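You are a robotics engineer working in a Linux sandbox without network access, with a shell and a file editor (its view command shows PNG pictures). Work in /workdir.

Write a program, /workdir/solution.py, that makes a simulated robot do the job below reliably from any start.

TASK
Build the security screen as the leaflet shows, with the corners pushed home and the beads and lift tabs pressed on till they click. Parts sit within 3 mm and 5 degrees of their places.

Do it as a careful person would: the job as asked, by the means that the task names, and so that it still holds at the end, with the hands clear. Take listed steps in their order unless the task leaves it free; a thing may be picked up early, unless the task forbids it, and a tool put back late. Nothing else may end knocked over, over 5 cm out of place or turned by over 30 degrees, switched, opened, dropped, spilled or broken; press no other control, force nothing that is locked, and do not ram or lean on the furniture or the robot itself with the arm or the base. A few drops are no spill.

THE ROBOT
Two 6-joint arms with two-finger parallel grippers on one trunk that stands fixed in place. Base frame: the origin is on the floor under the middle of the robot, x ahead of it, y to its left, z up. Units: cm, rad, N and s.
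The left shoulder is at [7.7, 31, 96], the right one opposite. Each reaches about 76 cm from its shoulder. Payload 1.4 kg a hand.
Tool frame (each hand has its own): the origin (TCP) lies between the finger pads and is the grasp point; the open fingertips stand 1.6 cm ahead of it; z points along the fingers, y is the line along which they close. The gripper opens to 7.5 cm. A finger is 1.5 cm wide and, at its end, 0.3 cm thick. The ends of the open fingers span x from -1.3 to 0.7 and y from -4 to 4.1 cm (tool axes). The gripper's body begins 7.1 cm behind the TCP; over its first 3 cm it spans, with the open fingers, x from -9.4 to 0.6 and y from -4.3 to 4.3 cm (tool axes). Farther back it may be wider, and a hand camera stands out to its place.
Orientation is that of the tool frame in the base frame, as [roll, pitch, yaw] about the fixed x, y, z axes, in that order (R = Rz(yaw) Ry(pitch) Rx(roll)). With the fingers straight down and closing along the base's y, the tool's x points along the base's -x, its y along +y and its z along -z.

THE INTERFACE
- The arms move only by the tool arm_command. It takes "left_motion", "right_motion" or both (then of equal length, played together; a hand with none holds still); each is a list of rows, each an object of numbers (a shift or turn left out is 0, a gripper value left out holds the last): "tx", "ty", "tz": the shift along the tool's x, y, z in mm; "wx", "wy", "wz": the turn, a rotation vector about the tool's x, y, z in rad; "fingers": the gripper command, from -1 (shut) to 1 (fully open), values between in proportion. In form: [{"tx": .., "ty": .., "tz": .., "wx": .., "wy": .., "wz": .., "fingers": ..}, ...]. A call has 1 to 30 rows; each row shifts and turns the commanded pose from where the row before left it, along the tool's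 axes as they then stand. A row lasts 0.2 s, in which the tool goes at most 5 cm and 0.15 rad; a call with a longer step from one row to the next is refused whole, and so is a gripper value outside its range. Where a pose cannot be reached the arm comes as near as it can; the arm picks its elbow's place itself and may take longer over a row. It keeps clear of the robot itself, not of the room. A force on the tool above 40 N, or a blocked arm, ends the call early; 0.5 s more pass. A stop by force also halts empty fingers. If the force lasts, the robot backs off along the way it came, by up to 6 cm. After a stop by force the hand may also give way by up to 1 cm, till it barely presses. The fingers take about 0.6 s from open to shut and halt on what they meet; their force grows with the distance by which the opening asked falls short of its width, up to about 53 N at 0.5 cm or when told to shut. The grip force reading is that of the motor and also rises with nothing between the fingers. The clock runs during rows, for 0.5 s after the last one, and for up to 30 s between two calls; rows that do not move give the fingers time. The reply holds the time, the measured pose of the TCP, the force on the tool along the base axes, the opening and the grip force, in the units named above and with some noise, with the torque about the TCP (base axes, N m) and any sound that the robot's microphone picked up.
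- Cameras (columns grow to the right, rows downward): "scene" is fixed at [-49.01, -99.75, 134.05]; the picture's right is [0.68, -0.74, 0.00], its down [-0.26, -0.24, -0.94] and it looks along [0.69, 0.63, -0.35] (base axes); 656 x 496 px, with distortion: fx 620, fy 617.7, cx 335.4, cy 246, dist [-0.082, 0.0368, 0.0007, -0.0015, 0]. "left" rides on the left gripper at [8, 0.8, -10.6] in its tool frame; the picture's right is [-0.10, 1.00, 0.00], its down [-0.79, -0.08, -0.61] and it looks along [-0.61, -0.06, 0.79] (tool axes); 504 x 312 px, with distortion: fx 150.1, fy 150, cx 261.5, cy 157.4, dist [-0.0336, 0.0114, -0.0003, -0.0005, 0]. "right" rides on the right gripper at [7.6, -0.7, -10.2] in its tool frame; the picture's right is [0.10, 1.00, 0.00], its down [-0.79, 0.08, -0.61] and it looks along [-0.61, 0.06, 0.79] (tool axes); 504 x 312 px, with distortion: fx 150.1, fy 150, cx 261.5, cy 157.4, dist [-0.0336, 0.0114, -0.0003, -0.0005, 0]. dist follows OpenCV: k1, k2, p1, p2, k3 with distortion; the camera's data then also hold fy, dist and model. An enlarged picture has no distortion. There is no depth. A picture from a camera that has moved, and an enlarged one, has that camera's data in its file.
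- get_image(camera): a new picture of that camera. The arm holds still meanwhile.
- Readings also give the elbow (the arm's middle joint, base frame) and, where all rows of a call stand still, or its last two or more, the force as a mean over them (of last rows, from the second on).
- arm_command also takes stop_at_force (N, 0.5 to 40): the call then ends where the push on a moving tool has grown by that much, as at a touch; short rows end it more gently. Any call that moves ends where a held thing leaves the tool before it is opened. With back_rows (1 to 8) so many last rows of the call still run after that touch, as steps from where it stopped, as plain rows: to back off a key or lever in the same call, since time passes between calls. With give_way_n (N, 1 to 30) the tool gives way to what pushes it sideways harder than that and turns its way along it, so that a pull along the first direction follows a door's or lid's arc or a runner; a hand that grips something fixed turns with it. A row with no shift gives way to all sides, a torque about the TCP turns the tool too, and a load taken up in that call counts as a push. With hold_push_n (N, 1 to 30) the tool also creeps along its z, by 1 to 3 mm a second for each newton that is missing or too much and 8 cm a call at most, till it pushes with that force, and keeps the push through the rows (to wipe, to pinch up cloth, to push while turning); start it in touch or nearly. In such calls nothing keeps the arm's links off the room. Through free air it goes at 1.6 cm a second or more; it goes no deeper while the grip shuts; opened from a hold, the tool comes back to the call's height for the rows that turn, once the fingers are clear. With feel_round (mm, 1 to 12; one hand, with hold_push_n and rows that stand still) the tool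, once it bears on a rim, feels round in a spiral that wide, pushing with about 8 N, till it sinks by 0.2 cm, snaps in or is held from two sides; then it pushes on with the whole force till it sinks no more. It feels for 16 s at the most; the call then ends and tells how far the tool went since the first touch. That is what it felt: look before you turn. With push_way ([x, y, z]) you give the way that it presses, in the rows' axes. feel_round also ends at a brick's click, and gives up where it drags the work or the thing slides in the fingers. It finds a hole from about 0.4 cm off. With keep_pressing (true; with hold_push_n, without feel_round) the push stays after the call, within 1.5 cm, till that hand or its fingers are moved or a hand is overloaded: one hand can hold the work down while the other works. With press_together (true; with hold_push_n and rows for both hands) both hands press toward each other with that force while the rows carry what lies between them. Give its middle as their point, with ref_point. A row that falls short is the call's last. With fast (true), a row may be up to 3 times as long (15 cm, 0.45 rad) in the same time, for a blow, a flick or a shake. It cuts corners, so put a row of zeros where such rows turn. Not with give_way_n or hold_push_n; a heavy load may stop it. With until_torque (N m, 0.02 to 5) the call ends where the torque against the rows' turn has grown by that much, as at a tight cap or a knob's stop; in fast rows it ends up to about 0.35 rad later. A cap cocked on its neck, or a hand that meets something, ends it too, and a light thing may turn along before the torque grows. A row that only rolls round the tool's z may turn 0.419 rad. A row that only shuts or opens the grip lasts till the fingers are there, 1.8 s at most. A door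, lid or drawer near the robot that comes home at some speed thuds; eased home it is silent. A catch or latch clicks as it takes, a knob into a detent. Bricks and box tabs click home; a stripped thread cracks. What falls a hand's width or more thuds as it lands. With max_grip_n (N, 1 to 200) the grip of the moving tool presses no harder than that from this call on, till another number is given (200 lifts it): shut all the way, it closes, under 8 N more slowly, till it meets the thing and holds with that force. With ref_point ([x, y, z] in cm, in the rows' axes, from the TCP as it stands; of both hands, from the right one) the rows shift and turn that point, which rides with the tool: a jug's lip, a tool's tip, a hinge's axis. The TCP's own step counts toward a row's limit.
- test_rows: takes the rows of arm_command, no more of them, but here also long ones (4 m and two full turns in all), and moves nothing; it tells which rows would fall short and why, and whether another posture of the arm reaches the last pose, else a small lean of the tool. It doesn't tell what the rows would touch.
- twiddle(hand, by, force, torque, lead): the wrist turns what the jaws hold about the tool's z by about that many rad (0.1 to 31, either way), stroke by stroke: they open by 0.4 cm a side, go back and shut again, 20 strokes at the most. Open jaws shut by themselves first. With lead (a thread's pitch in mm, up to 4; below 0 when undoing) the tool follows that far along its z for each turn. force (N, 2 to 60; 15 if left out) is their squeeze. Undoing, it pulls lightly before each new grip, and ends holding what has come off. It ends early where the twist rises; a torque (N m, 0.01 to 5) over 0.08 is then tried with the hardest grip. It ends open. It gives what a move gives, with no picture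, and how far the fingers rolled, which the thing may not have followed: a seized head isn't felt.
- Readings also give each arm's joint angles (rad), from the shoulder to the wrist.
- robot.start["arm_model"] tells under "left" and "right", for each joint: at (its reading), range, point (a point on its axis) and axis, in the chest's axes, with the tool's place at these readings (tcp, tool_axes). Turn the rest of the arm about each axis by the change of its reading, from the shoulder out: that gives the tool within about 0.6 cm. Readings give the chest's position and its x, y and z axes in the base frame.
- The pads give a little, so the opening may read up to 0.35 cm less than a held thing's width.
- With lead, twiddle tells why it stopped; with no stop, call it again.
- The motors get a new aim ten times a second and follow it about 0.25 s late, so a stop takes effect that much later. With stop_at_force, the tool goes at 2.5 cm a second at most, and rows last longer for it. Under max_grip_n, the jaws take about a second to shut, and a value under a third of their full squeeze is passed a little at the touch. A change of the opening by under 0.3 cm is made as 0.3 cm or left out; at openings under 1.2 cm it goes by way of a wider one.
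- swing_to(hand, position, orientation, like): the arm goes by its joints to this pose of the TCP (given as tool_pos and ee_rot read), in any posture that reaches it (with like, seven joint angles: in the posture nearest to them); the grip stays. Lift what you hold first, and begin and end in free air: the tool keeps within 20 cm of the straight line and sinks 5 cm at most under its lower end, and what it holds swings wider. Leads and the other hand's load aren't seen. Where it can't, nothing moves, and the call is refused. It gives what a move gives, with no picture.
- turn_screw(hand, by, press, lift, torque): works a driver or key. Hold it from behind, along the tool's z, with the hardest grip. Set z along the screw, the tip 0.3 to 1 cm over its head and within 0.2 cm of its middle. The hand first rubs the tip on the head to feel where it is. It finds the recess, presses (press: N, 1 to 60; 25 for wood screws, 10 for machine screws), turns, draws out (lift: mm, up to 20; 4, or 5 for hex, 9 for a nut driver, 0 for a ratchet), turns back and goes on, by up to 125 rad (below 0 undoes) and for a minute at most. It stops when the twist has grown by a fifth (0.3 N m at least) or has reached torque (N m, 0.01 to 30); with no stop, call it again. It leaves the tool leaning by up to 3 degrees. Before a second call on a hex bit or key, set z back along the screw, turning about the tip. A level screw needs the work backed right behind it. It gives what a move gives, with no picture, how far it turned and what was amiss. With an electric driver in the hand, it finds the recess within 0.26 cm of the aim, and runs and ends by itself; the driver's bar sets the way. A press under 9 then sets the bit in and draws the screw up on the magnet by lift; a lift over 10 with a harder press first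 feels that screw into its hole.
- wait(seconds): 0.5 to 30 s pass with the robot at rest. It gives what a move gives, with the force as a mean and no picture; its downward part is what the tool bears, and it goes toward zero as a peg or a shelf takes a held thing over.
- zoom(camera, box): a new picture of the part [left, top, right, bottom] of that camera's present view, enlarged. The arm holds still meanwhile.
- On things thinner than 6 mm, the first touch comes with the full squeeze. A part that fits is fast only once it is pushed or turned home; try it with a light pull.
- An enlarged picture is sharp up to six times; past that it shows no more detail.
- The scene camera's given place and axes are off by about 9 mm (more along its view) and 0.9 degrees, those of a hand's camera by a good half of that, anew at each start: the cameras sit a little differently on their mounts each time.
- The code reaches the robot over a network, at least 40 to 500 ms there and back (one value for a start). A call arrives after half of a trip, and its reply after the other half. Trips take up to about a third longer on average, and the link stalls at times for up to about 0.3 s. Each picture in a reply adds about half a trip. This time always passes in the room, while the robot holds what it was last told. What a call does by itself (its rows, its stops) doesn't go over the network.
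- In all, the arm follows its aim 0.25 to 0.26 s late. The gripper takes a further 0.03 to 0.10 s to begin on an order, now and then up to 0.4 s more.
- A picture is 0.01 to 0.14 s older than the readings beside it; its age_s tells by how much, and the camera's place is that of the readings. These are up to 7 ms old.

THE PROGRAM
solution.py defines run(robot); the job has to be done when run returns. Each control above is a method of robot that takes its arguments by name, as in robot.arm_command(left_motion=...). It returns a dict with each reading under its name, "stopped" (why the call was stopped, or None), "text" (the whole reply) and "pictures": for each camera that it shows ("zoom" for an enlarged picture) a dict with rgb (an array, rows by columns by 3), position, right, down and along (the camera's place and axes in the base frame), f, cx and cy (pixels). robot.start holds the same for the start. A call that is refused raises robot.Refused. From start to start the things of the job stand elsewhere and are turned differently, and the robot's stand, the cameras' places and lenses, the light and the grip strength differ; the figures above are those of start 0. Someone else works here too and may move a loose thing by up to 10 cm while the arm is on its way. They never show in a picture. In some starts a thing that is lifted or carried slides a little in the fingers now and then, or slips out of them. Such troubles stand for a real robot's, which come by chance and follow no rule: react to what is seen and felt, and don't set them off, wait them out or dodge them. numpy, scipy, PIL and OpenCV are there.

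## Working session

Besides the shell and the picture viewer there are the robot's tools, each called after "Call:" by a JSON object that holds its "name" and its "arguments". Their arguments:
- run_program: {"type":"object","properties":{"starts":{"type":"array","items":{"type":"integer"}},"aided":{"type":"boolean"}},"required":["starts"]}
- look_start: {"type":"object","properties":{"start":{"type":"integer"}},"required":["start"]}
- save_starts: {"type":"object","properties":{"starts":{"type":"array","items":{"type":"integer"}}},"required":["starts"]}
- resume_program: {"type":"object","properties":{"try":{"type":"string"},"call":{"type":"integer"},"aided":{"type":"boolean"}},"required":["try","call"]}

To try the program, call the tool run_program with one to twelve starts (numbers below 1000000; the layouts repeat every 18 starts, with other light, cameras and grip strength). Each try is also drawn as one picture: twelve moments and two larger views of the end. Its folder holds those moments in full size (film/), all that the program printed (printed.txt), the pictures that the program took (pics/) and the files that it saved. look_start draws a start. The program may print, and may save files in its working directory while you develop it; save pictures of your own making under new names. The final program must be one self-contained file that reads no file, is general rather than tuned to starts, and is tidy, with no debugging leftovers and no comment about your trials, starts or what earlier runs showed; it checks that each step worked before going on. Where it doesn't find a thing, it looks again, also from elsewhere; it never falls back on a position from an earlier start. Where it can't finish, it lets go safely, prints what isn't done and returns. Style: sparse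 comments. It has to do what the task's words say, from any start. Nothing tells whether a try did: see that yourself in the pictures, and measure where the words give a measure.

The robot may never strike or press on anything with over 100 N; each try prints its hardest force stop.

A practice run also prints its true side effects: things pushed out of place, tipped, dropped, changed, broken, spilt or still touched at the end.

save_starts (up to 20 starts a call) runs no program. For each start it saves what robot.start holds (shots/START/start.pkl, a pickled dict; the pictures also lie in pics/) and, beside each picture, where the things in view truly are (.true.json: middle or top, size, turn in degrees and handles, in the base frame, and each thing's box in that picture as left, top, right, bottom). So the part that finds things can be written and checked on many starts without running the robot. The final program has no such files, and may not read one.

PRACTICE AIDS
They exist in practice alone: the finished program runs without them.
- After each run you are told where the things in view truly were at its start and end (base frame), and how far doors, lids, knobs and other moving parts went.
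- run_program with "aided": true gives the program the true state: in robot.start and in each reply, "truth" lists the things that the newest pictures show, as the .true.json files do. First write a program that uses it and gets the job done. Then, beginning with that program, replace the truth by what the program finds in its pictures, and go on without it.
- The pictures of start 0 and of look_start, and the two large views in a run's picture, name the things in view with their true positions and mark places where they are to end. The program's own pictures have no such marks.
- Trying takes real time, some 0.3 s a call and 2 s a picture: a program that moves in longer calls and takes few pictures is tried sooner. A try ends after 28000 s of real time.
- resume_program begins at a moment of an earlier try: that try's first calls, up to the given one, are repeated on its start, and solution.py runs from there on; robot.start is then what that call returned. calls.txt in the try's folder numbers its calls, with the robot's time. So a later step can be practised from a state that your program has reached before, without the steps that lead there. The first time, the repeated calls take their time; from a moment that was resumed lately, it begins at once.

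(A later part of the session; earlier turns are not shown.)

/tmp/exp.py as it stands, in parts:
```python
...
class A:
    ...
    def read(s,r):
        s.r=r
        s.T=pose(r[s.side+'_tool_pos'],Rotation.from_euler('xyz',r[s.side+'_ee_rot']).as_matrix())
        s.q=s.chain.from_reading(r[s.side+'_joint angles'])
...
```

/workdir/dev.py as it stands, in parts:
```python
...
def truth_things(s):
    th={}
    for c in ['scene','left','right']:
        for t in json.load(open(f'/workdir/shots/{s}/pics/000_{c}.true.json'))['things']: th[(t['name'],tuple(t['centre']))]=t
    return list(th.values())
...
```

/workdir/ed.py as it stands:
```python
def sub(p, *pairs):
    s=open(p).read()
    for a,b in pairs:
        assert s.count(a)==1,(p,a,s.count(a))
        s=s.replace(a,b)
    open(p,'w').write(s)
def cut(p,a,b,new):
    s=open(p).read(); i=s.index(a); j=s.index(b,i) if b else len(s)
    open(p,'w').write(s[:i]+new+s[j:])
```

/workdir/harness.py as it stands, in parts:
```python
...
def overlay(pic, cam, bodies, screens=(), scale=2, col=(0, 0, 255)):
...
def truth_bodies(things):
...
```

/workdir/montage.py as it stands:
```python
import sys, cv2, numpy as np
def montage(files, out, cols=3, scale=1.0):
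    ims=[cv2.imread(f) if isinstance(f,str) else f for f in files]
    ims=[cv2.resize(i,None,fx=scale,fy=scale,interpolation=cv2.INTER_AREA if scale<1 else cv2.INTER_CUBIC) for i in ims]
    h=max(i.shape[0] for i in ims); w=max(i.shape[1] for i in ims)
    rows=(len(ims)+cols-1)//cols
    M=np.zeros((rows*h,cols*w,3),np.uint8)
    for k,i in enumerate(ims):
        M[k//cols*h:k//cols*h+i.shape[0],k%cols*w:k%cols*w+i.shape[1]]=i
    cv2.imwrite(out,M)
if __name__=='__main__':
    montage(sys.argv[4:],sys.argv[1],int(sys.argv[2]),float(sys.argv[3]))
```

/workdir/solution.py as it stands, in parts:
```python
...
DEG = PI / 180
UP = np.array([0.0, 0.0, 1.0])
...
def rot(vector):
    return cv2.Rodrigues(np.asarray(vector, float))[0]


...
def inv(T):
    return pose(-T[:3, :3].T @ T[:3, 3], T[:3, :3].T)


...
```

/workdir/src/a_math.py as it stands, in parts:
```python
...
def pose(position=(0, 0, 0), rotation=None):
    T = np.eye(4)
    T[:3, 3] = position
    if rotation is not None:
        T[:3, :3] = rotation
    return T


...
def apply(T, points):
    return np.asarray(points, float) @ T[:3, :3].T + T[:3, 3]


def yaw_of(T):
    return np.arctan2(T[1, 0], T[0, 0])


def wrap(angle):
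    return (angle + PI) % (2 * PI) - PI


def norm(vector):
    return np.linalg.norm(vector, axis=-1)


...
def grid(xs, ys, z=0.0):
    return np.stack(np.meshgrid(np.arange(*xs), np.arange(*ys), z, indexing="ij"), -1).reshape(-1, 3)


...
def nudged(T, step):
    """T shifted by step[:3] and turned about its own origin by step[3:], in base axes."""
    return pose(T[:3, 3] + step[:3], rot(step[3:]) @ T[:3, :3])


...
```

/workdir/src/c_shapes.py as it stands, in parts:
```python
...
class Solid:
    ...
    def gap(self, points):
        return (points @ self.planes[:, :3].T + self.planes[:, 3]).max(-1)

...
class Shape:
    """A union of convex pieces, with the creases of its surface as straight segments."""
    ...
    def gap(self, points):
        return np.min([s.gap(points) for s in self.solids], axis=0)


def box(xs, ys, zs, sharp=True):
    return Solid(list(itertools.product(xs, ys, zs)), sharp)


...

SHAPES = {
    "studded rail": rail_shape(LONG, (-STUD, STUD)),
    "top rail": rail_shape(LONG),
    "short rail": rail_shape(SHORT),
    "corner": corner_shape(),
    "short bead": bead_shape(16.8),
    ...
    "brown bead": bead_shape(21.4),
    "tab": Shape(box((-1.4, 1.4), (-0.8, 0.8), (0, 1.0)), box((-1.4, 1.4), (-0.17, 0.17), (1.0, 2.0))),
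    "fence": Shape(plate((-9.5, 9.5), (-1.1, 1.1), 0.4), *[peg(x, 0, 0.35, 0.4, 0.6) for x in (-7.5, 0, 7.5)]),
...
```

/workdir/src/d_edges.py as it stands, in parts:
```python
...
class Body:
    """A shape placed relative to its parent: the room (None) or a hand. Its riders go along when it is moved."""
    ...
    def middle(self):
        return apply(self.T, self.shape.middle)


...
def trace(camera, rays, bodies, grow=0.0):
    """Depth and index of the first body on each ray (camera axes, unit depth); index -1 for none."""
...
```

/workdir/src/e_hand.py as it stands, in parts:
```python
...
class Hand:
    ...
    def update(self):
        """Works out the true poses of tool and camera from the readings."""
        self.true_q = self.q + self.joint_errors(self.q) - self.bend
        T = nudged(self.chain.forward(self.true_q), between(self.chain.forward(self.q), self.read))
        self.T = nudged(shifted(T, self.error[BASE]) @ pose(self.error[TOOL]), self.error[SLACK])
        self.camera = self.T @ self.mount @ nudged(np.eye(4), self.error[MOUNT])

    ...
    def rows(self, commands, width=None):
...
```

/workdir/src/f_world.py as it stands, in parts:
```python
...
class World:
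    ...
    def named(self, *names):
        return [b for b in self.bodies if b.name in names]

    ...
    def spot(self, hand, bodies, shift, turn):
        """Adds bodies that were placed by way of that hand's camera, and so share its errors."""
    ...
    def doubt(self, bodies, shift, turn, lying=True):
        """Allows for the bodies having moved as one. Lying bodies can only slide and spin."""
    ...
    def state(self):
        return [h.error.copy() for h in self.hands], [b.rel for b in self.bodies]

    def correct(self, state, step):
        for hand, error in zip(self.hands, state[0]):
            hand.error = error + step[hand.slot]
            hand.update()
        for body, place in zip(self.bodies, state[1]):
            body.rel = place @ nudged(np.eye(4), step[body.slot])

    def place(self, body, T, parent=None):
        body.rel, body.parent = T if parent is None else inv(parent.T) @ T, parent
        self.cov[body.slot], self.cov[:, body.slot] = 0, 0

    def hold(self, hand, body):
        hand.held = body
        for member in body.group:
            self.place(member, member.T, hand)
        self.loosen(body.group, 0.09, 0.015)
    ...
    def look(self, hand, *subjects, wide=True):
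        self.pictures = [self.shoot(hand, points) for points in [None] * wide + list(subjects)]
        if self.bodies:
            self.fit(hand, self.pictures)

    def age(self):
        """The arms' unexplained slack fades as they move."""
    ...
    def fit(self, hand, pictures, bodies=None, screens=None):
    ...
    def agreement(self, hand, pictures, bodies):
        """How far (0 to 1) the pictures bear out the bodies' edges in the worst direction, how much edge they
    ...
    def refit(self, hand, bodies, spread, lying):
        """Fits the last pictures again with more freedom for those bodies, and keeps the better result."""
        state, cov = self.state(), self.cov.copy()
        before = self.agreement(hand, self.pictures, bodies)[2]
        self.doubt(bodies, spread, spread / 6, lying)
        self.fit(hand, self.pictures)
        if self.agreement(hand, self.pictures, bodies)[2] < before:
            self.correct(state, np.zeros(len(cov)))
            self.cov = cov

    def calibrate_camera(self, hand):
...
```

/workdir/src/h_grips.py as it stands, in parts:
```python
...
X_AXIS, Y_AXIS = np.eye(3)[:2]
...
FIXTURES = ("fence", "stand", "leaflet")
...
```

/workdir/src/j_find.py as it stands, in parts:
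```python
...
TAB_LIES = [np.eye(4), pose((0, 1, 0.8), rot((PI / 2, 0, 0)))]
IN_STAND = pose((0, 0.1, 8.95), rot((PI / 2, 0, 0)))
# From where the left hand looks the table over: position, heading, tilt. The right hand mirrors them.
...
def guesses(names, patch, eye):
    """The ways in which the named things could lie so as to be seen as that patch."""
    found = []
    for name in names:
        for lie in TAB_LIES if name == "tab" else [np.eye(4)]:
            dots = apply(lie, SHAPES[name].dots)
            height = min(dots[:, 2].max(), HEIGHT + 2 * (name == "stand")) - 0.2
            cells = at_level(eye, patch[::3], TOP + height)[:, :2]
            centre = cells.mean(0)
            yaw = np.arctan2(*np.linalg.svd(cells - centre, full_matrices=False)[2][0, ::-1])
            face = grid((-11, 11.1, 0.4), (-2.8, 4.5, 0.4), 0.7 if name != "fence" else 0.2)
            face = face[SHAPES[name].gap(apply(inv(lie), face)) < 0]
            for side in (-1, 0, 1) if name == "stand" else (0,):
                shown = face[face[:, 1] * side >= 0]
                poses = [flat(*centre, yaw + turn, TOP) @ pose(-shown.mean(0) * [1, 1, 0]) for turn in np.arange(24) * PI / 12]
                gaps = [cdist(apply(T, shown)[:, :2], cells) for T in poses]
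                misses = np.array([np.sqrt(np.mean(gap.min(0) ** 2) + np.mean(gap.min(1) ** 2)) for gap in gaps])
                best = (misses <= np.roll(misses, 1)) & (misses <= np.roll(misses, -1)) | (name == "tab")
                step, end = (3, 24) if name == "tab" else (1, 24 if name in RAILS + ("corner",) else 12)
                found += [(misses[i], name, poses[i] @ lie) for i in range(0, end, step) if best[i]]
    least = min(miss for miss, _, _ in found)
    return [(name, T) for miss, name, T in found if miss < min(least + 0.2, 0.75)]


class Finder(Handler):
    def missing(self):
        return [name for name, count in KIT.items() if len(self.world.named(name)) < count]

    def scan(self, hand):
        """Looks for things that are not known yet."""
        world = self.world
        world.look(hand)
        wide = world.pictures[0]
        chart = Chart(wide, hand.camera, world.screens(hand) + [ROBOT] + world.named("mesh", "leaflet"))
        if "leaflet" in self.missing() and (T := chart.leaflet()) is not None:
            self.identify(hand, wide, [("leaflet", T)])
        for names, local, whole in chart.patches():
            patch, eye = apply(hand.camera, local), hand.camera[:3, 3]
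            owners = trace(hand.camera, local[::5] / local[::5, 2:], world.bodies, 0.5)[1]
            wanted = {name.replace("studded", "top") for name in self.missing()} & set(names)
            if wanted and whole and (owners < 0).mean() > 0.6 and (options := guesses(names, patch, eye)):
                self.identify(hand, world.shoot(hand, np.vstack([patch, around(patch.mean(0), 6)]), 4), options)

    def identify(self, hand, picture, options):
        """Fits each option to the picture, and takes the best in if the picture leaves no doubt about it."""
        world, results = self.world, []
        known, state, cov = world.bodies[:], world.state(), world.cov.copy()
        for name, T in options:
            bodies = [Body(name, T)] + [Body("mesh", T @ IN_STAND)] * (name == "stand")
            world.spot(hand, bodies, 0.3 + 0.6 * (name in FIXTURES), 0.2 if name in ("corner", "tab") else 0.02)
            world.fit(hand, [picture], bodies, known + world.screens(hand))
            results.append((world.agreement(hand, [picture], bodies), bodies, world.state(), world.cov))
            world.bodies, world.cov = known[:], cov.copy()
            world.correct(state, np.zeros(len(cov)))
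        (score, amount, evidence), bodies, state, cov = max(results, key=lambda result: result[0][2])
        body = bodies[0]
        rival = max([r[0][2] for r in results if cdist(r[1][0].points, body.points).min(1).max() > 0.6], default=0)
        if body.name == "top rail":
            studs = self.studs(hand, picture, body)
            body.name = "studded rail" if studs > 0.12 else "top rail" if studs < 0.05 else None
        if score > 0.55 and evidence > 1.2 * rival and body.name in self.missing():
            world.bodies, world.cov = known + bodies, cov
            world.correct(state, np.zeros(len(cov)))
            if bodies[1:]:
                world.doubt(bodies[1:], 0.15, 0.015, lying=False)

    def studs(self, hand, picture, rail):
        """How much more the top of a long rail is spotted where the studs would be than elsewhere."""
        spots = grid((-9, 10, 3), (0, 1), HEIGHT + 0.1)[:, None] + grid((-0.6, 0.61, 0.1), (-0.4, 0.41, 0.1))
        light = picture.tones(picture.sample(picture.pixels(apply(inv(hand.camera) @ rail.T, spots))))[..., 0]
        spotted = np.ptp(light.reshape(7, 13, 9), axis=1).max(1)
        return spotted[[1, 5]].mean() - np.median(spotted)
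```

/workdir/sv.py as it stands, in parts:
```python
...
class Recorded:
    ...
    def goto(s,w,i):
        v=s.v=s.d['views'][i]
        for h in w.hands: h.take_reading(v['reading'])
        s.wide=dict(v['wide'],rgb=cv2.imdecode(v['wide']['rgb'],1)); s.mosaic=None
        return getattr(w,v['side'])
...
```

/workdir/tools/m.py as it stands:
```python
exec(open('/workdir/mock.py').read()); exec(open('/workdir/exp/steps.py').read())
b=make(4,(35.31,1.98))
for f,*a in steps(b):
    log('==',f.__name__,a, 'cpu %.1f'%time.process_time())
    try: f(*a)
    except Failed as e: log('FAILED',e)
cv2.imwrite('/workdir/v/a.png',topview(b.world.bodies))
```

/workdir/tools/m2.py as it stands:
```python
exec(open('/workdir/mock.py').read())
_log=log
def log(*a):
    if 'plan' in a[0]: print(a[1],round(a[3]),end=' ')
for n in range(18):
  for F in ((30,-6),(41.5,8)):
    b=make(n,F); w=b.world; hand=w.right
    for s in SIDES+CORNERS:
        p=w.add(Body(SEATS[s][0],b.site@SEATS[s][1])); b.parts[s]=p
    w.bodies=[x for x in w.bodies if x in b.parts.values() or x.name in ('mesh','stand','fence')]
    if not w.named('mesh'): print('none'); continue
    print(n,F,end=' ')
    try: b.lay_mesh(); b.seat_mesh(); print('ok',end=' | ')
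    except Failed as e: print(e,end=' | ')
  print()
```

```bash
cd /workdir && python3 - <<'E'
exec(open('ed.py').read())
sub('src/f_world.py',("""        self.fit(hand, self.pictures)

    def age""","""        if self.bodies:
            self.fit(hand, self.pictures)

    def age"""))
E
mkdir -p tools; cp /tmp/c2.py /tmp/m2.py /tmp/m.py tools/; python3 /tmp/c2.py -v 18 20 2>&1 | tail -70
```

```text
   view 0 corner [31.93 26.36] ok n 1 score 0.72 amt 35 ev 17.3 rival 0.0 
   view 0 corner [41.59 24.47] ok n 1 score 0.73 amt 23 ev 11.1 rival 0.0 
   view 1 corner [42.78 41.39] ok n 1 score 0.71 amt 38 ev 18.6 rival 0.0 
   view 1 corner [54.92 67.97] FALSE n 2 score 0.04 amt 11 ev -4.9 rival -5.2 
   view 2 top rail [54.7  44.58] FALSE n 2 score 0.07 amt 17 ev 1.9 rival -3.2 studs -0.00
   view 2 top rail [69.15 14.81] FALSE n 2 score 0.17 amt 14 ev 3.2 rival 0.8 studs -0.01
   view 3 top rail [54.48 44.44] FALSE n 2 score 0.07 amt 14 ev 2.0 rival -2.3 studs 0.00
   view 3 corner [43.54 14.7 ] ok n 1 score 0.76 amt 38 ev 19.2 rival 0.0 
   view 4 top rail [68.92 14.37] FALSE n 2 score 0.16 amt 10 ev 2.2 rival -1.7 studs -0.00
   view 5 top rail [69.08 14.52] FALSE n 2 score 0.16 amt 12 ev 2.5 rival 2.0 studs -0.01
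   view 5 short bead [ 46.18 -20.41] ok n 1 score 0.73 amt 19 ev 9.0 rival 0.0 
   view 5 short bead [61.88 -2.06] ok n 1 score 0.87 amt 19 ev 10.0 rival 0.0 
   view 5 tab [ 49.15 -13.08] WRONG n 16 score 0.64 amt 14 ev 5.9 rival 5.8 
   view 6 top rail [69.01 14.16] FALSE n 2 score 0.23 amt 12 ev 2.9 rival 2.1 studs -0.01
   view 6 stand [24.57 -1.65] FALSE n 2 score 0.40 amt 8 ev -0.2 rival -1.3 
   view 6 tab [ 49.09 -13.36] WRONG n 16 score 0.68 amt 10 ev 5.0 rival 4.7 
   view 7 top rail [54.62 44.7 ] FALSE n 2 score 0.02 amt 19 ev -0.7 rival -2.0 studs -0.01
   view 8 brown bead [ 39.33 -35.55] ok n 2 score 0.85 amt 17 ev 8.5 rival 1.9 
   view 8 fence [40.18 -2.48] ? n 1 score 0.70 amt 9 ev 4.5 rival 0.0 
   view 8 short bead [25.64  4.78] FALSE n 1 score 0.40 amt 14 ev 2.3 rival 0.0 
   view 8 tab [ 56.49 -28.04] ok n 16 score 0.64 amt 10 ev 4.5 rival 3.9 
   view 9 stand [ 59.74 -38.6 ] ok n 3 score 0.64 amt 21 ev 11.5 rival 0.0 
   view 9 tab [ 56.02 -28.76] ok n 14 score 0.76 amt 17 ev 8.1 rival 4.0 
   view 10 leaflet [ 85.21 -10.21] ? n 1 score 0.89 amt 8 ev 2.7 rival 0.0 
   view 10 black bead [ 56.65 -50.22] ok n 1 score 0.70 amt 19 ev 8.4 rival 0.0 
   view 11 tab [ 49.61 -13.72] ok n 14 score 0.70 amt 14 ev 6.8 rival 4.5 
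   view 14 top rail [53.25  8.05] ok n 2 score 0.08 amt 16 ev 3.2 rival -0.5 studs -0.01
18 missing ['studded rail', 'top rail', 'short rail'] done None pics 42 t 16 err [ 0.8  0.8  0.9  0.8  0.4  0.7  0.6 -1.   0.6  0.8  0.6 -1.   0.7  0.6] [('fence', array([39.9, -2.5]), 91), ('leaflet', array([ 85.5, -10. ]), 4)]
   view 0 corner [27.28  1.43] ok n 1 score 0.77 amt 39 ev 20.8 rival 0.0 
   view 0 corner [36.63 29.41] ok n 2 score 0.74 amt 32 ev 15.2 rival 0.2 
   view 0 fence [33.69  2.34] ? n 1 score 0.82 amt 9 ev 5.0 rival 0.0 
   view 1 top rail [61.65 25.96] FALSE n 2 score 0.15 amt 19 ev 0.5 rival -1.7 studs 0.02
   view 1 corner [52.08 45.1 ] ok n 1 score 0.75 amt 30 ev 14.9 rival 0.0 
   view 1 corner [66.35 36.67] ok n 1 score 0.70 amt 34 ev 17.4 rival 0.0 
   view 3 leaflet [74.51 18.28] ? n 1 score 0.15 amt 9 ev -0.2 rival 0.0 
   view 3 top rail [55.84  8.95] FALSE n 2 score 0.13 amt 18 ev 2.0 rival -2.4 studs -0.00
   view 3 short bead [53.82 -1.71] ok n 1 score 0.70 amt 23 ev 10.6 rival 0.0 
   view 4 top rail [55.79  9.35] FALSE n 2 score 0.24 amt 14 ev 2.5 rival -1.0 studs -0.00
   view 4 top rail [62.04 26.39] FALSE n 2 score 0.12 amt 16 ev 0.8 rival -1.2 studs 0.00
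   view 4 stand [18.83 31.07] FALSE n 1 score 0.13 amt 6 ev -1.5 rival 0.0 
   view 5 leaflet [74.31  6.13] ? n 1 score 0.23 amt 9 ev 0.6 rival 0.0 
   view 5 top rail [56.02  8.99] FALSE n 2 score 0.09 amt 24 ev 0.2 rival -2.6 studs -0.01
   view 5 top rail [62.14 26.56] FALSE n 2 score 0.23 amt 13 ev 4.2 rival -0.8 studs -0.00
   view 5 short rail [65.74 11.03] FALSE n 2 score 0.16 amt 10 ev -1.4 rival -1.9 
   view 5 short bead [ 50.89 -19.99] ok n 1 score 0.83 amt 19 ev 9.9 rival 0.0 
   view 5 tab [ 52.45 -12.48] ok n 12 score 0.78 amt 15 ev 8.0 rival 4.9 
   view 6 leaflet [74.48  5.41] ? n 1 score 0.24 amt 8 ev 0.5 rival 0.0 
   view 6 short rail [59.22 24.86] ok n 2 score 0.14 amt 11 ev -2.5 rival -3.2 
   view 6 top rail [62.23 26.5 ] FALSE n 2 score 0.59 amt 10 ev 4.7 rival 0.4 studs -0.00
   view 6 stand [19.36 -3.2 ] FALSE n 1 score 0.11 amt 7 ev -0.5 rival 0.0 
   view 6 tab [ 30.14 -18.08] ok n 14 score 0.73 amt 12 ev 5.8 rival 4.4 
   view 7 leaflet [74.9  -2.07] ? n 1 score 0.89 amt 5 ev 2.5 rival 0.0 
   view 7 studded rail [56.58  8.88] FALSE n 2 score 0.24 amt 16 ev 3.4 rival 1.4 studs 0.45
   view 7 stand [19.99 -4.96] FALSE n 3 score 0.22 amt 14 ev -1.0 rival 0.0 
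   view 8 brown bead [ 56.64 -31.13] ok n 2 score 0.84 amt 18 ev 8.7 rival -0.5 
   view 9 stand [ 43.16 -37.9 ] ok n 2 score 0.74 amt 16 ev 8.4 rival 1.6 
   view 13 top rail [56.35  9.04] FALSE n 2 score 0.28 amt 14 ev 2.5 rival -0.5 studs 0.01
   view 14 black bead [ 38.89 -11.43] ok n 1 score 0.77 amt 18 ev 9.6 rival 0.0 
   view 15 short rail [40.4  11.42] FALSE n 2 score 0.29 amt 11 ev 1.5 rival -0.8 
20 missing ['studded rail', 'short rail'] done None pics 43 t 13 err [ 0.8  1.2 -1.   1.4  1.5  1.2  1.2  1.1 26.8  0.7 -1.   1.5  1.3  1.4  1. ] [('fence', array([34.9,  2.6]), -89), ('leaflet', array([75.1, -2.6]), 2)]
```

```bash
cd /workdir && python3 - <<'E'
exec(open('ed.py').read())
sub('src/j_find.py',("""            face = grid((-11, 11.1, 0.4), (-2.8, 4.5, 0.4), 0.7 if name != "fence" else 0.2)
            face = face[SHAPES[name].gap(apply(inv(lie), face)) < 0]
""","""            face = grid((-11, 11.1, 0.4), (-2.8, 4.5, 0.4))
            face = face[SHAPES[name].gap(apply(inv(lie), [face + 0.1 * UP, face + 0.8 * UP])).min(0) < 0]
"""))
E
(python3 /tmp/c2.py 18 19 20 21 22 23 > /tmp/o1 2>&1 &  python3 /tmp/c2.py 24 25 26 27 28 29 > /tmp/o2 2>&1; wait); cat /tmp/o1 /tmp/o2 | grep -vE "score 0\.[0-3]"
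```

```text
   view 5 tab [ 49.12 -13.21] WRONG n 16 score 0.70 amt 14 ev 6.6 rival 5.4 
18 missing [] done 11 pics 36 t 13 err [ 0.8  0.8  0.9  1.   1.1  0.8  0.8  0.6  0.8  1.7  0.9 -1.   1.   1.1  1.4 -1.   1.2  3.4] [('fence', array([40.2, -2.3]), 91), ('leaflet', array([85.4, -9.5]), 4)]
19 missing [] done 13 pics 37 t 12 err [ 1.3  0.7  1.   0.9 -1.   1.   1.  -1.   3.5  1.3  0.8  1.   0.7  1.1  1.4  1.3  1.2  1.2] [('fence', array([40.4,  6.3]), -91), ('leaflet', array([87.6, 13.3]), -6)]
   view 0 top rail [40.45  2.55] NAME n 2 score 0.79 amt 17 ev 8.1 rival 4.0 studs -0.00
20 missing ['studded rail'] done None pics 40 t 12 err [11.8  0.5  1.1 -1.   1.3  1.3  1.4  1.   1.   0.9  0.8  0.4 -1.   1.2  1.   1.1  0.8] [('fence', array([35. ,  2.3]), -89), ('leaflet', array([75.3, -2.7]), 1)]
   view 0 tab [40.75 -5.78] WRONG n 14 score 0.59 amt 11 ev 4.0 rival 2.9 
21 missing [] done 13 pics 36 t 11 err [ 1.6  0.6  0.8  0.3  0.6  1.2 -1.   1.7  1.5  4.   1.9  1.8  2.2  2.3  1.9  1.7  1.9 -1. ] [('fence', array([34.2,  6.3]), -91), ('leaflet', array([79.2, -1.4]), 6)]
22 missing [] done 10 pics 33 t 10 err [ 0.5  0.4  0.8 -1.   0.8  1.1  0.6  0.9  0.7  3.4  1.1  1.1  0.8  1.2  0.9  1.2  1.4 -1. ] [('fence', array([35. ,  1.6]), 89), ('leaflet', array([79.7, -6.8]), 6)]
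23 missing [] done 13 pics 36 t 11 err [-1.   2.   2.   1.7  1.4  1.6  1.6 -1.   2.3  2.5  2.6  2.2  1.8  4.8  2.2  2.5  2.6  2.8] [('leaflet', array([77.7, 13.7]), 2), ('fence', array([33.3, 11.3]), 89)]
24 missing ['tab'] done None pics 38 t 15 err [ 1.4  0.9  0.9  0.7  0.7  1.1  0.7 -1.   3.1  0.7  0.5  0.9  1.1 -1.   1.   0.8  1.2] [('fence', array([35.8, -8.4]), -91), ('leaflet', array([ 81.7, -14.3]), -6)]
   view 8 short bead [ 50.38 -33.22] FALSE n 1 score 0.44 amt 18 ev 5.5 rival 0.0 
   view 11 short bead [ 51.15 -33.67] FALSE n 2 score 0.70 amt 18 ev 7.7 rival 6.4 
25 missing [] done 12 pics 38 t 12 err [ 0.5  0.5  0.4 -1.   0.5  0.5  0.3  0.6  0.6  3.2  0.6 -1.   0.5  0.7  0.6  0.8  0.6  0.9] [('fence', array([39.9,  1.6]), 90), ('leaflet', array([75.3, 14.1]), -7)]
   view 0 top rail [33.84 -1.29] NAME n 2 score 0.74 amt 24 ev 12.6 rival -0.2 studs -0.09
   view 0 tab [ 31.55 -17.4 ] WRONG n 16 score 0.75 amt 14 ev 6.8 rival 6.4 
   view 6 tab [ 32.94 -17.52] WRONG n 16 score 0.65 amt 13 ev 5.5 rival 4.7 
   view 7 tab [ 32.7  -18.12] WRONG n 16 score 0.80 amt 12 ev 5.8 rival 5.5 
   view 8 stand [ 40.76 -61.32] FALSE n 2 score 0.64 amt 8 ev 2.3 rival -0.1 
26 missing ['studded rail', 'brown bead'] done None pics 39 t 14 err [32.1  0.6  0.7 -1.   0.8  0.8 -1.   1.   0.9 16.  14.9  1.6  1.6  1.6  0.6  1.8] [('fence', array([40.5, -7.5]), 91), ('leaflet', array([84.2,  4. ]), -9)]
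27 missing ['short bead'] done None pics 39 t 12 err [ 1.9  1.8  1.8 -1.   1.7  1.7  1.9  1.8  2.   1.8 -1.   3.3  1.5  1.5  1.5  1.5  1.6] [('fence', array([33.7, 12.1]), 90), ('leaflet', array([79.4,  8.1]), 1)]
   view 6 tab [ 32.78 -15.89] WRONG n 16 score 0.75 amt 12 ev 5.3 rival 5.0 
   view 8 short bead [26.31  6.9 ] FALSE n 1 score 0.43 amt 16 ev 3.9 rival 0.0 
   view 9 short bead [ 45.85 -37.8 ] FALSE n 1 score 0.57 amt 19 ev 8.1 rival 0.0 
28 missing ['leaflet'] done None pics 37 t 14 err [ 0.8  0.9  0.7  0.3  1.   0.8  3.1  1.1  1.   0.4 -1.   1.4  1.   1.6  1.5  1.7  1.8] [('fence', array([39.7, -3.3]), 89)]
   view 8 stand [ 41.72 -29.06] FALSE n 3 score 0.41 amt 16 ev 3.3 rival 0.7 
   view 9 stand [ 39.66 -35.08] FALSE n 2 score 0.67 amt 19 ev 8.5 rival -0.3 
   view 12 brown bead [ 45.34 -27.08] FALSE n 2 score 0.55 amt 18 ev 8.5 rival 1.6 
29 missing ['short bead', 'black bead', 'brown bead'] done None pics 35 t 11 err [ 0.7  0.8  0.7 -1.   0.6  0.5  0.5  3.3  0.7 -1.   0.8  1.   1.   6.2  6.2] [('fence', array([39.8,  1.5]), 90), ('leaflet', array([87.1, -0.6]), -1)]
```

```bash
cd /workdir && python3 montage.py v/a.png 3 1 /tmp/id/20_0_top* /tmp/id/26_0_top* /tmp/id/26_8_stand* /tmp/id/29_8_stand* /tmp/id/29_9_stand* /tmp/id/18_9_stand* /tmp/id/18_5_tab* /tmp/id/21_0_tab_W* /tmp/id/26_0_tab* /tmp/id/26_7_tab* /tmp/id/28_9_short* /tmp/id/18_10_leaf*
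```

```text
(no output)
```

View /workdir/v/a.png

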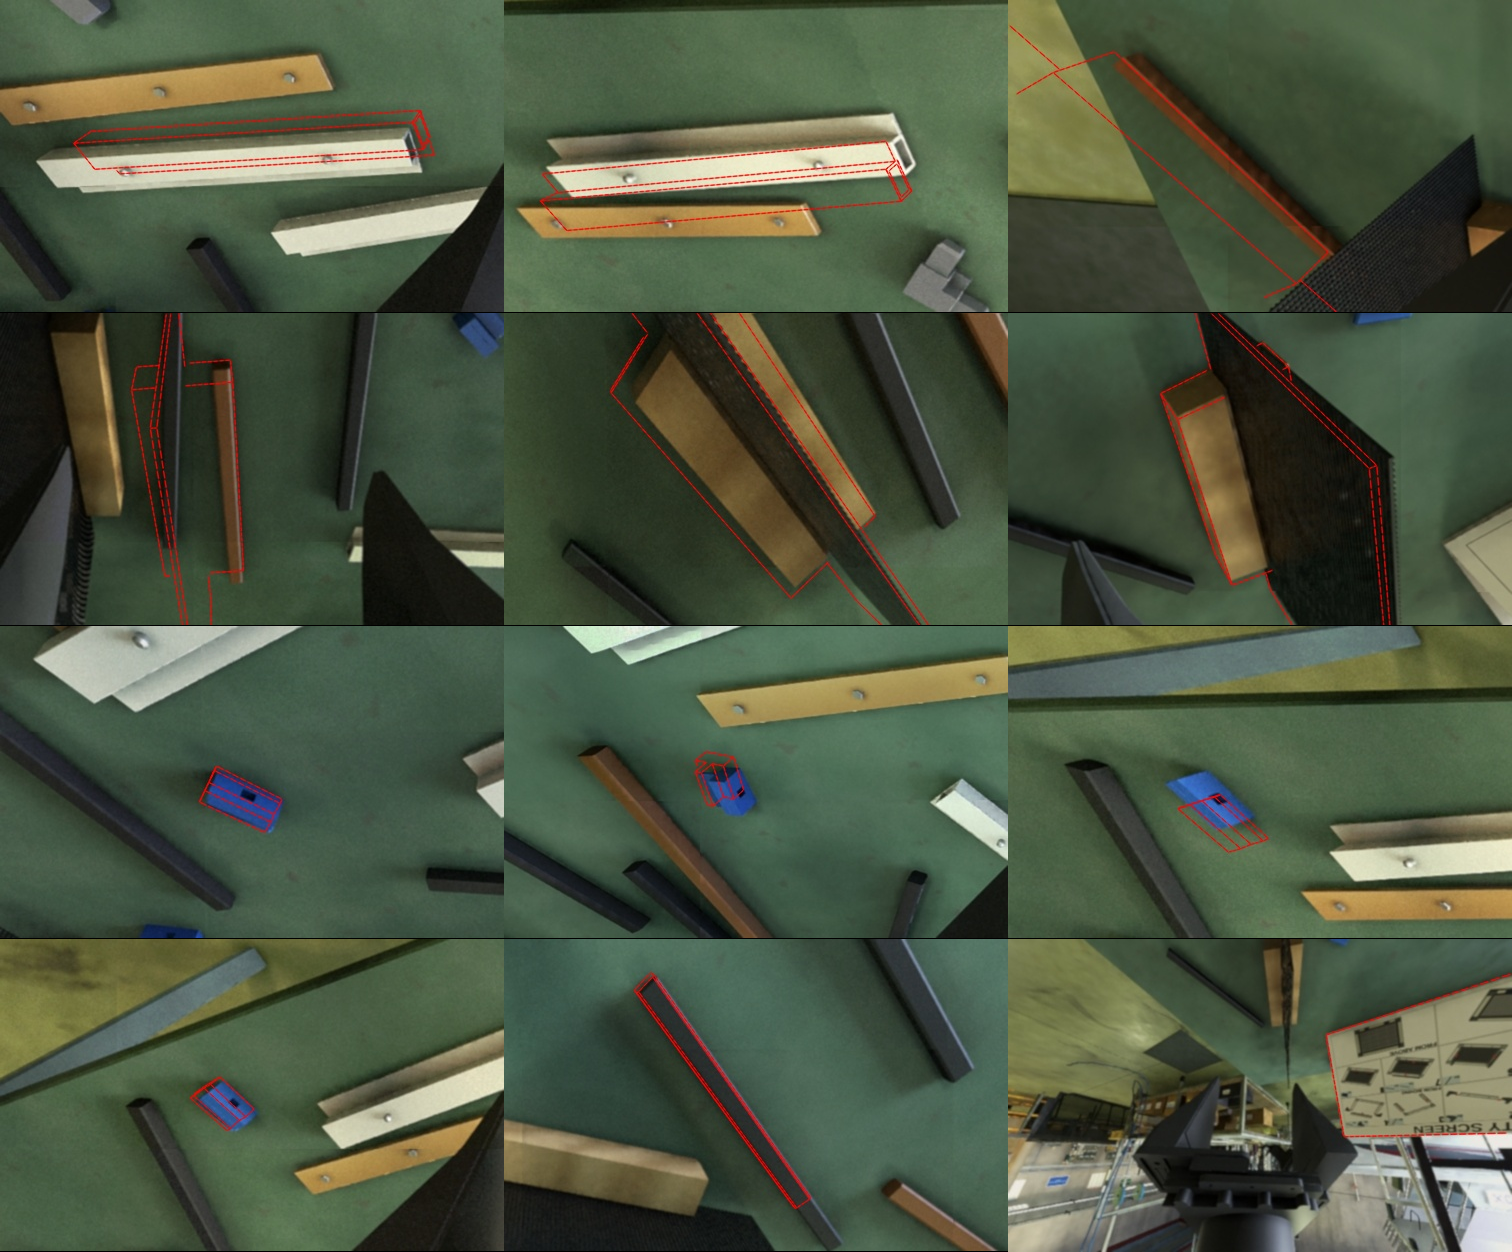

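```bash
cd /workdir && python3 - <<'E'
exec(open('ed.py').read())
sub('src/c_shapes.py',("""    "tab": Shape(box((-1.4, 1.4), (-0.8, 0.8), (0, 1.0)), box((-1.4, 1.4), (-0.17, 0.17), (1.0, 2.0))),""","""    "tab": tab_shape(),"""),
("SHAPES = {","""def tab_shape():
    \"\"\"Origin at the mouth of the hole for the stud, the fin up and along x.\"\"\"
    xs, ys = (-1.4, 1.4), (-0.8, 0.8)
    foot = [box(*sides, (0, 0.6)) for s in (-1, 1) for sides in (((0.29 * s, 1.4 * s), ys), (xs, (0.29 * s, 0.8 * s)))]
    return Shape(*foot, box(xs, ys, (0.6, 1.0)), box(xs, (-0.17, 0.17), (1.0, 2.0)))


SHAPES = {"""))
cut('src/j_find.py','    least = min(miss','class Finder','''    least = min(miss for miss, _, _ in found)
    found = [(name, T) for miss, name, T in found if miss < min(least + 0.2, 0.75)]
    return found + [(longer, T @ pose(end * X_AXIS)) for name, T in found for longer, end in LONGER.get(name, ())]


''')
sub('src/j_find.py',("IN_STAND = ","""LONGER = {"short rail": [("top rail", -3.5), ("top rail", 3.5)], "short bead": [("black bead", -2.3), ("black bead", 2.3)]}
IN_STAND = """),
("            if wanted and whole and","            whole &= bool(world.named(\"mesh\")) or \"short bead\" not in names\n            if wanted and whole and"))
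cut('src/j_find.py','    def identify','    def studs','''    def identify(self, hand, picture, options):
        """Fits each option to the picture, and takes the best in if the picture leaves no doubt about it."""
        world, trials, before = self.world, [], self.world.saved()
        screens = world.bodies + world.screens(hand)
        corners = picture.pixels(np.vstack([apply(inv(hand.camera) @ T, SHAPES[name].points) for name, T in options]))
        region = cv2.fillConvexPoly(np.zeros(picture.rgb.shape[:2], np.uint8), cv2.convexHull(corners.astype(np.int32)), 1)
        pixels = np.argwhere(cv2.dilate(region, np.ones((15, 15))))[:, ::-1]
        pixels = self.random.permutation(pixels)[:2500]
        for name, T in options:
            bodies = [Body(name, T)] + [Body("mesh", T @ IN_STAND)] * (name == "stand")
            world.spot(hand, bodies, 0.3 + 0.6 * (name in FIXTURES), 0.2 if name in ("corner", "tab") else 0.02)
            if bodies[1:]:
                world.doubt(bodies[1:], 0.2, 0.02, lying=False)
            world.fit(hand, [picture], bodies, screens)
            score, _, evidence = world.agreement(hand, [picture], bodies)
            blotch, filled = shading(picture, hand.camera, pixels, bodies, screens)
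            trials.append(Trial(evidence * blotch ** -1.0, score, filled, bodies[0], world.saved(), evidence, blotch))
            world.restore(before)
        best = max(trials, key=lambda trial: trial.merit)
        body = best.body
        rival = max([t.merit for t in trials if cdist(t.body.points, body.points).min(1).max() > 0.5], default=0)
        world.restore(best.world)
        if body.name == "top rail":
            studs = self.studs(hand, picture, body)
            body.name = "studded rail" if studs > 0.12 else "top rail" if studs < 0.05 else None
        if not (best.score > 0.55 and best.filled > 0.8 and best.merit > 1.4 * rival and body.name in self.missing()):
            world.restore(before)

''')
sub('src/j_find.py',("class Finder(Handler):",'''def shading(picture, camera, pixels, bodies, screens):
    """How uneven in tone the faces of the bodies and the table are, and what share of the first is not table."""
    rays = picture.rays(pixels)
    depth, first = trace(camera, rays, bodies + screens)
    tones, own = picture.tones(picture.rgb[pixels[:, 1], pixels[:, 0]]) * [1, 1.5, 1.5], first == 0
    if own.sum() < 20 or (first < 0).sum() < 20:
        return 1, 0
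    hits = apply(inv(bodies[0].T) @ camera, rays[own] * (depth[own, None] - 0.02))
    faces = np.where(first < 0, 6, 7)
    faces[own] = bodies[0].shape.gap(hits[:, None] + 0.01 * np.vstack([np.eye(3), -np.eye(3)])).argmax(1)
    spread = sum(norm(tones[faces == face] - np.median(tones[faces == face], axis=0)).sum() for face in set(faces))
    return spread / len(pixels), (norm((tones[own] - np.median(tones[first < 0], axis=0)) * [0.4, 1, 1]) > 0.17).mean()


Trial = namedtuple("Trial", "merit score filled body world evidence blotch")


class Finder(Handler):'''))
cut('src/f_world.py','    def correct(self','    def place','''    def correct(self, state, step):
        for hand, error in zip(self.hands, state[0]):
            hand.error = error + step[hand.slot]
            hand.update()
        for body, place in zip(self.bodies, state[1]):
            body.rel = place @ nudged(np.eye(4), step[body.slot])

    def saved(self):
        return self.bodies[:], self.state(), self.cov.copy()

    def restore(self, saved):
        self.bodies, self.cov = saved[0][:], saved[2].copy()
        self.correct(saved[1], np.zeros(len(self.cov)))

''')
sub('src/f_world.py',("""        state, cov = self.state(), self.cov.copy()
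        before = self.agreement""","""        saved, before = self.saved(), self.agreement"""),("""            self.correct(state, np.zeros(len(cov)))
            self.cov = cov
""","""            self.restore(saved)
"""))
E
cat > /tmp/c2.py <<'E'
exec(open('/workdir/sv.py').read())
src=open('/workdir/src/j_find.py').read()
exec(src.replace("        if not (best.score >","        hook(locals())\n        if not (best.score >"))
V='-v' in sys.argv; ALL='-a' in sys.argv; rows=[]
def err(b,truth):
    c=[(cdist(t.points,b.points).min(1).max(),t) for t in truth if t.name==b.name]
    return min(c,key=lambda c:c[0])[0] if c else -1
def right(b):
    c=[t for t in truth if t.name.replace('studded','top')==(b.name or 'top rail').replace('studded','top')]
    if not c: return '?'
    t=min(c,key=lambda t:norm(t.middle-b.middle)); sh=b.shape.points
    if norm(t.middle-b.middle)>5: return 'FALSE'
    A,B=apply(t.T,sh),apply(b.T,sh); a=wrap(2*(yaw_of(t.T)-yaw_of(b.T)))/2
    if abs(a)<0.2: B=B@rot(a*UP).T
    return ('ok' if b.name in (t.name,None) else 'NAME') if cdist(A-A.mean(0),B-B.mean(0)).min(1).max()<0.4 else 'WRONG'
def hook(L):
    b=L['body']; ok=right(b); t=L['best']
    if V or ok not in ('ok','?') and t.score>0.5 and t.filled>0.7: print('   view',i,b.name,b.middle[:2],ok,'n',len(L['trials']),'score %.2f fill %.2f merit %.1f rival %.1f'%(t.score,t.filled,t.merit,L['rival']),'studs %.2f'%L['studs'] if 'studs' in L else '')
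    rows.append((n,i,L.get('studs'),[(t.body.name,right(t.body),*t[:3],*t[5:]) for t in L['trials']]))
    cv2.imwrite('/tmp/id/%d_%d_%s_%s.jpg'%(n,i,b.name,ok),overlay(L['picture'],L['hand'].camera,[x for x in w.bodies if x not in L['before'][0]],scale=1))
os.makedirs('/tmp/id',exist_ok=True)
for n in [int(a) for a in sys.argv[1:] if a[0]!='-']:
    r=Recorded(n); w=r.world(); f=Finder(w); truth=truth_bodies(truth_things(n%18)); t0=time.time(); done=None
    for k,i in enumerate([*range(8,16),*range(8)]):
        h=r.goto(w,i); f.scan(h)
        if not f.missing() and done is None: done=k
    e=np.array([err(b,truth) for b in w.bodies])
    print(n,'missing',f.missing(),'done',done,'pics',r.count,'t %.0f'%(time.time()-t0),'err %.1f'%np.median(e),[(b.name,round(x,1)) for b,x in zip(w.bodies,e) if x>np.median(e)+0.7],[(*b.middle[:2].round(1).tolist(),round(yaw_of(b.T)/DEG)) for b in w.named('fence')+w.named('leaflet')])
    if ALL:
        s=w.saved()
        for i in range(16):
            h=r.goto(w,i); w.restore(s); w.bodies=w.named('fence','stand','mesh','leaflet'); f.scan(h)
        pickle.dump(rows,open('/tmp/id/rows%d.pkl'%n,'wb')); rows=[]
E
cat > /tmp/both.sh <<'E'
(python3 /tmp/c2.py $1 18 19 20 21 22 23 > /tmp/o1 2>&1 &  python3 /tmp/c2.py $1 24 25 26 27 28 29 > /tmp/o2 2>&1; wait); cat /tmp/o1 /tmp/o2
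E
rm -rf /tmp/id; bash /tmp/both.sh -a
```

```text
   view 8 tab [ 53.67 -29.56] WRONG n 14 score 0.72 fill 0.96 merit 16.4 rival 15.3 
   view 5 tab [ 49.28 -12.91] WRONG n 16 score 0.74 fill 0.98 merit 42.3 rival 39.0 
   view 6 tab [ 49.26 -12.74] WRONG n 16 score 0.73 fill 1.00 merit 29.6 rival 22.4 
18 missing ['studded rail', 'top rail', 'short rail', 'corner', 'short bead', 'black bead', 'brown bead', 'tab', 'fence', 'stand', 'mesh', 'leaflet'] done None pics 50 t 22 err 0.9 [] []
   view 6 tab [ 49.13 -12.78] WRONG n 16 score 0.72 fill 1.00 merit 29.7 rival 22.1 
   view 8 tab [ 55.42 -28.15] WRONG n 14 score 0.62 fill 0.95 merit 19.2 rival 17.5 
   view 7 tab [34.99  1.95] WRONG n 16 score 0.79 fill 1.00 merit 44.8 rival 44.6 
19 missing ['studded rail', 'top rail', 'short rail', 'corner', 'short bead', 'black bead', 'brown bead', 'tab', 'fence', 'stand', 'mesh', 'leaflet'] done None pics 61 t 23 err 0.8 [] []
   view 7 tab [34.92  1.88] WRONG n 16 score 0.78 fill 1.00 merit 45.3 rival 44.5 
20 missing ['studded rail', 'top rail', 'short rail', 'corner', 'short bead', 'black bead', 'brown bead', 'tab', 'fence', 'stand', 'mesh', 'leaflet'] done None pics 67 t 25 err 0.8 [] []
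21 missing ['studded rail', 'top rail', 'short rail', 'corner', 'short bead', 'black bead', 'brown bead', 'tab', 'fence', 'stand', 'mesh', 'leaflet'] done None pics 58 t 19 err 0.6 [] []
22 missing ['studded rail', 'top rail', 'short rail', 'corner', 'short bead', 'black bead', 'brown bead', 'tab', 'fence', 'stand', 'mesh', 'leaflet'] done None pics 62 t 25 err 0.5 [] []
23 missing ['studded rail', 'top rail', 'short rail', 'corner', 'short bead', 'black bead', 'brown bead', 'tab', 'fence', 'stand', 'mesh', 'leaflet'] done None pics 56 t 22 err 1.2 [] []
   view 8 tab [38.73  5.83] WRONG n 12 score 0.59 fill 0.98 merit 17.2 rival 12.5 
24 missing ['studded rail', 'top rail', 'short rail', 'corner', 'short bead', 'black bead', 'brown bead', 'tab', 'fence', 'stand', 'mesh', 'leaflet'] done None pics 53 t 21 err 1.0 [] []
   view 8 tab [36.13  4.73] WRONG n 14 score 0.57 fill 0.98 merit 16.7 rival 12.0 
25 missing ['studded rail', 'top rail', 'short rail', 'corner', 'short bead', 'black bead', 'brown bead', 'tab', 'fence', 'stand', 'mesh', 'leaflet'] done None pics 53 t 21 err 0.5 [] []
   view 8 tab [ 63.75 -27.47] WRONG n 14 score 0.51 fill 0.97 merit 16.3 rival 15.4 
26 missing ['studded rail', 'top rail', 'short rail', 'corner', 'short bead', 'black bead', 'brown bead', 'tab', 'fence', 'stand', 'mesh', 'leaflet'] done None pics 45 t 19 err 1.2 [] []
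27 missing ['studded rail', 'top rail', 'short rail', 'corner', 'short bead', 'black bead', 'brown bead', 'tab', 'fence', 'stand', 'mesh', 'leaflet'] done None pics 58 t 22 err 1.7 [] []
   view 14 tab [ 30.87 -16.4 ] WRONG n 14 score 0.77 fill 1.00 merit 56.5 rival 46.3 
28 missing ['studded rail', 'top rail', 'short rail', 'corner', 'short bead', 'black bead', 'brown bead', 'tab', 'fence', 'stand', 'mesh', 'leaflet'] done None pics 54 t 21 err 0.8 [] []
   view 6 tab [ 31.26 -16.11] WRONG n 16 score 0.75 fill 0.96 merit 34.9 rival 34.0 
   view 14 tab [ 31.51 -16.58] WRONG n 14 score 0.76 fill 1.00 merit 55.6 rival 45.8 
   view 8 tab [ 32.79 -14.37] FALSE n 14 score 0.74 fill 1.00 merit 47.7 rival 36.6 
   view 9 stand [ 39.04 -36.57] FALSE n 2 score 0.66 fill 1.00 merit 38.1 rival 3.6 
   view 12 short rail [54.25 -9.62] FALSE n 6 score 0.63 fill 1.00 merit 13.2 rival 11.9 
   view 12 brown bead [ 45.72 -28.09] FALSE n 2 score 0.83 fill 1.00 merit 35.0 rival 5.0 
   view 14 top rail [ 56.41 -10.94] FALSE n 8 score 0.74 fill 1.00 merit 35.7 rival 13.6 studs -0.00
   view 14 corner [32.11  7.73] FALSE n 1 score 0.67 fill 0.99 merit 67.3 rival 0.0 
29 missing ['studded rail', 'top rail', 'short rail', 'corner', 'short bead', 'black bead', 'brown bead', 'tab', 'fence', 'stand', 'mesh', 'leaflet'] done None pics 53 t 22 err 1.4 [] []
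```

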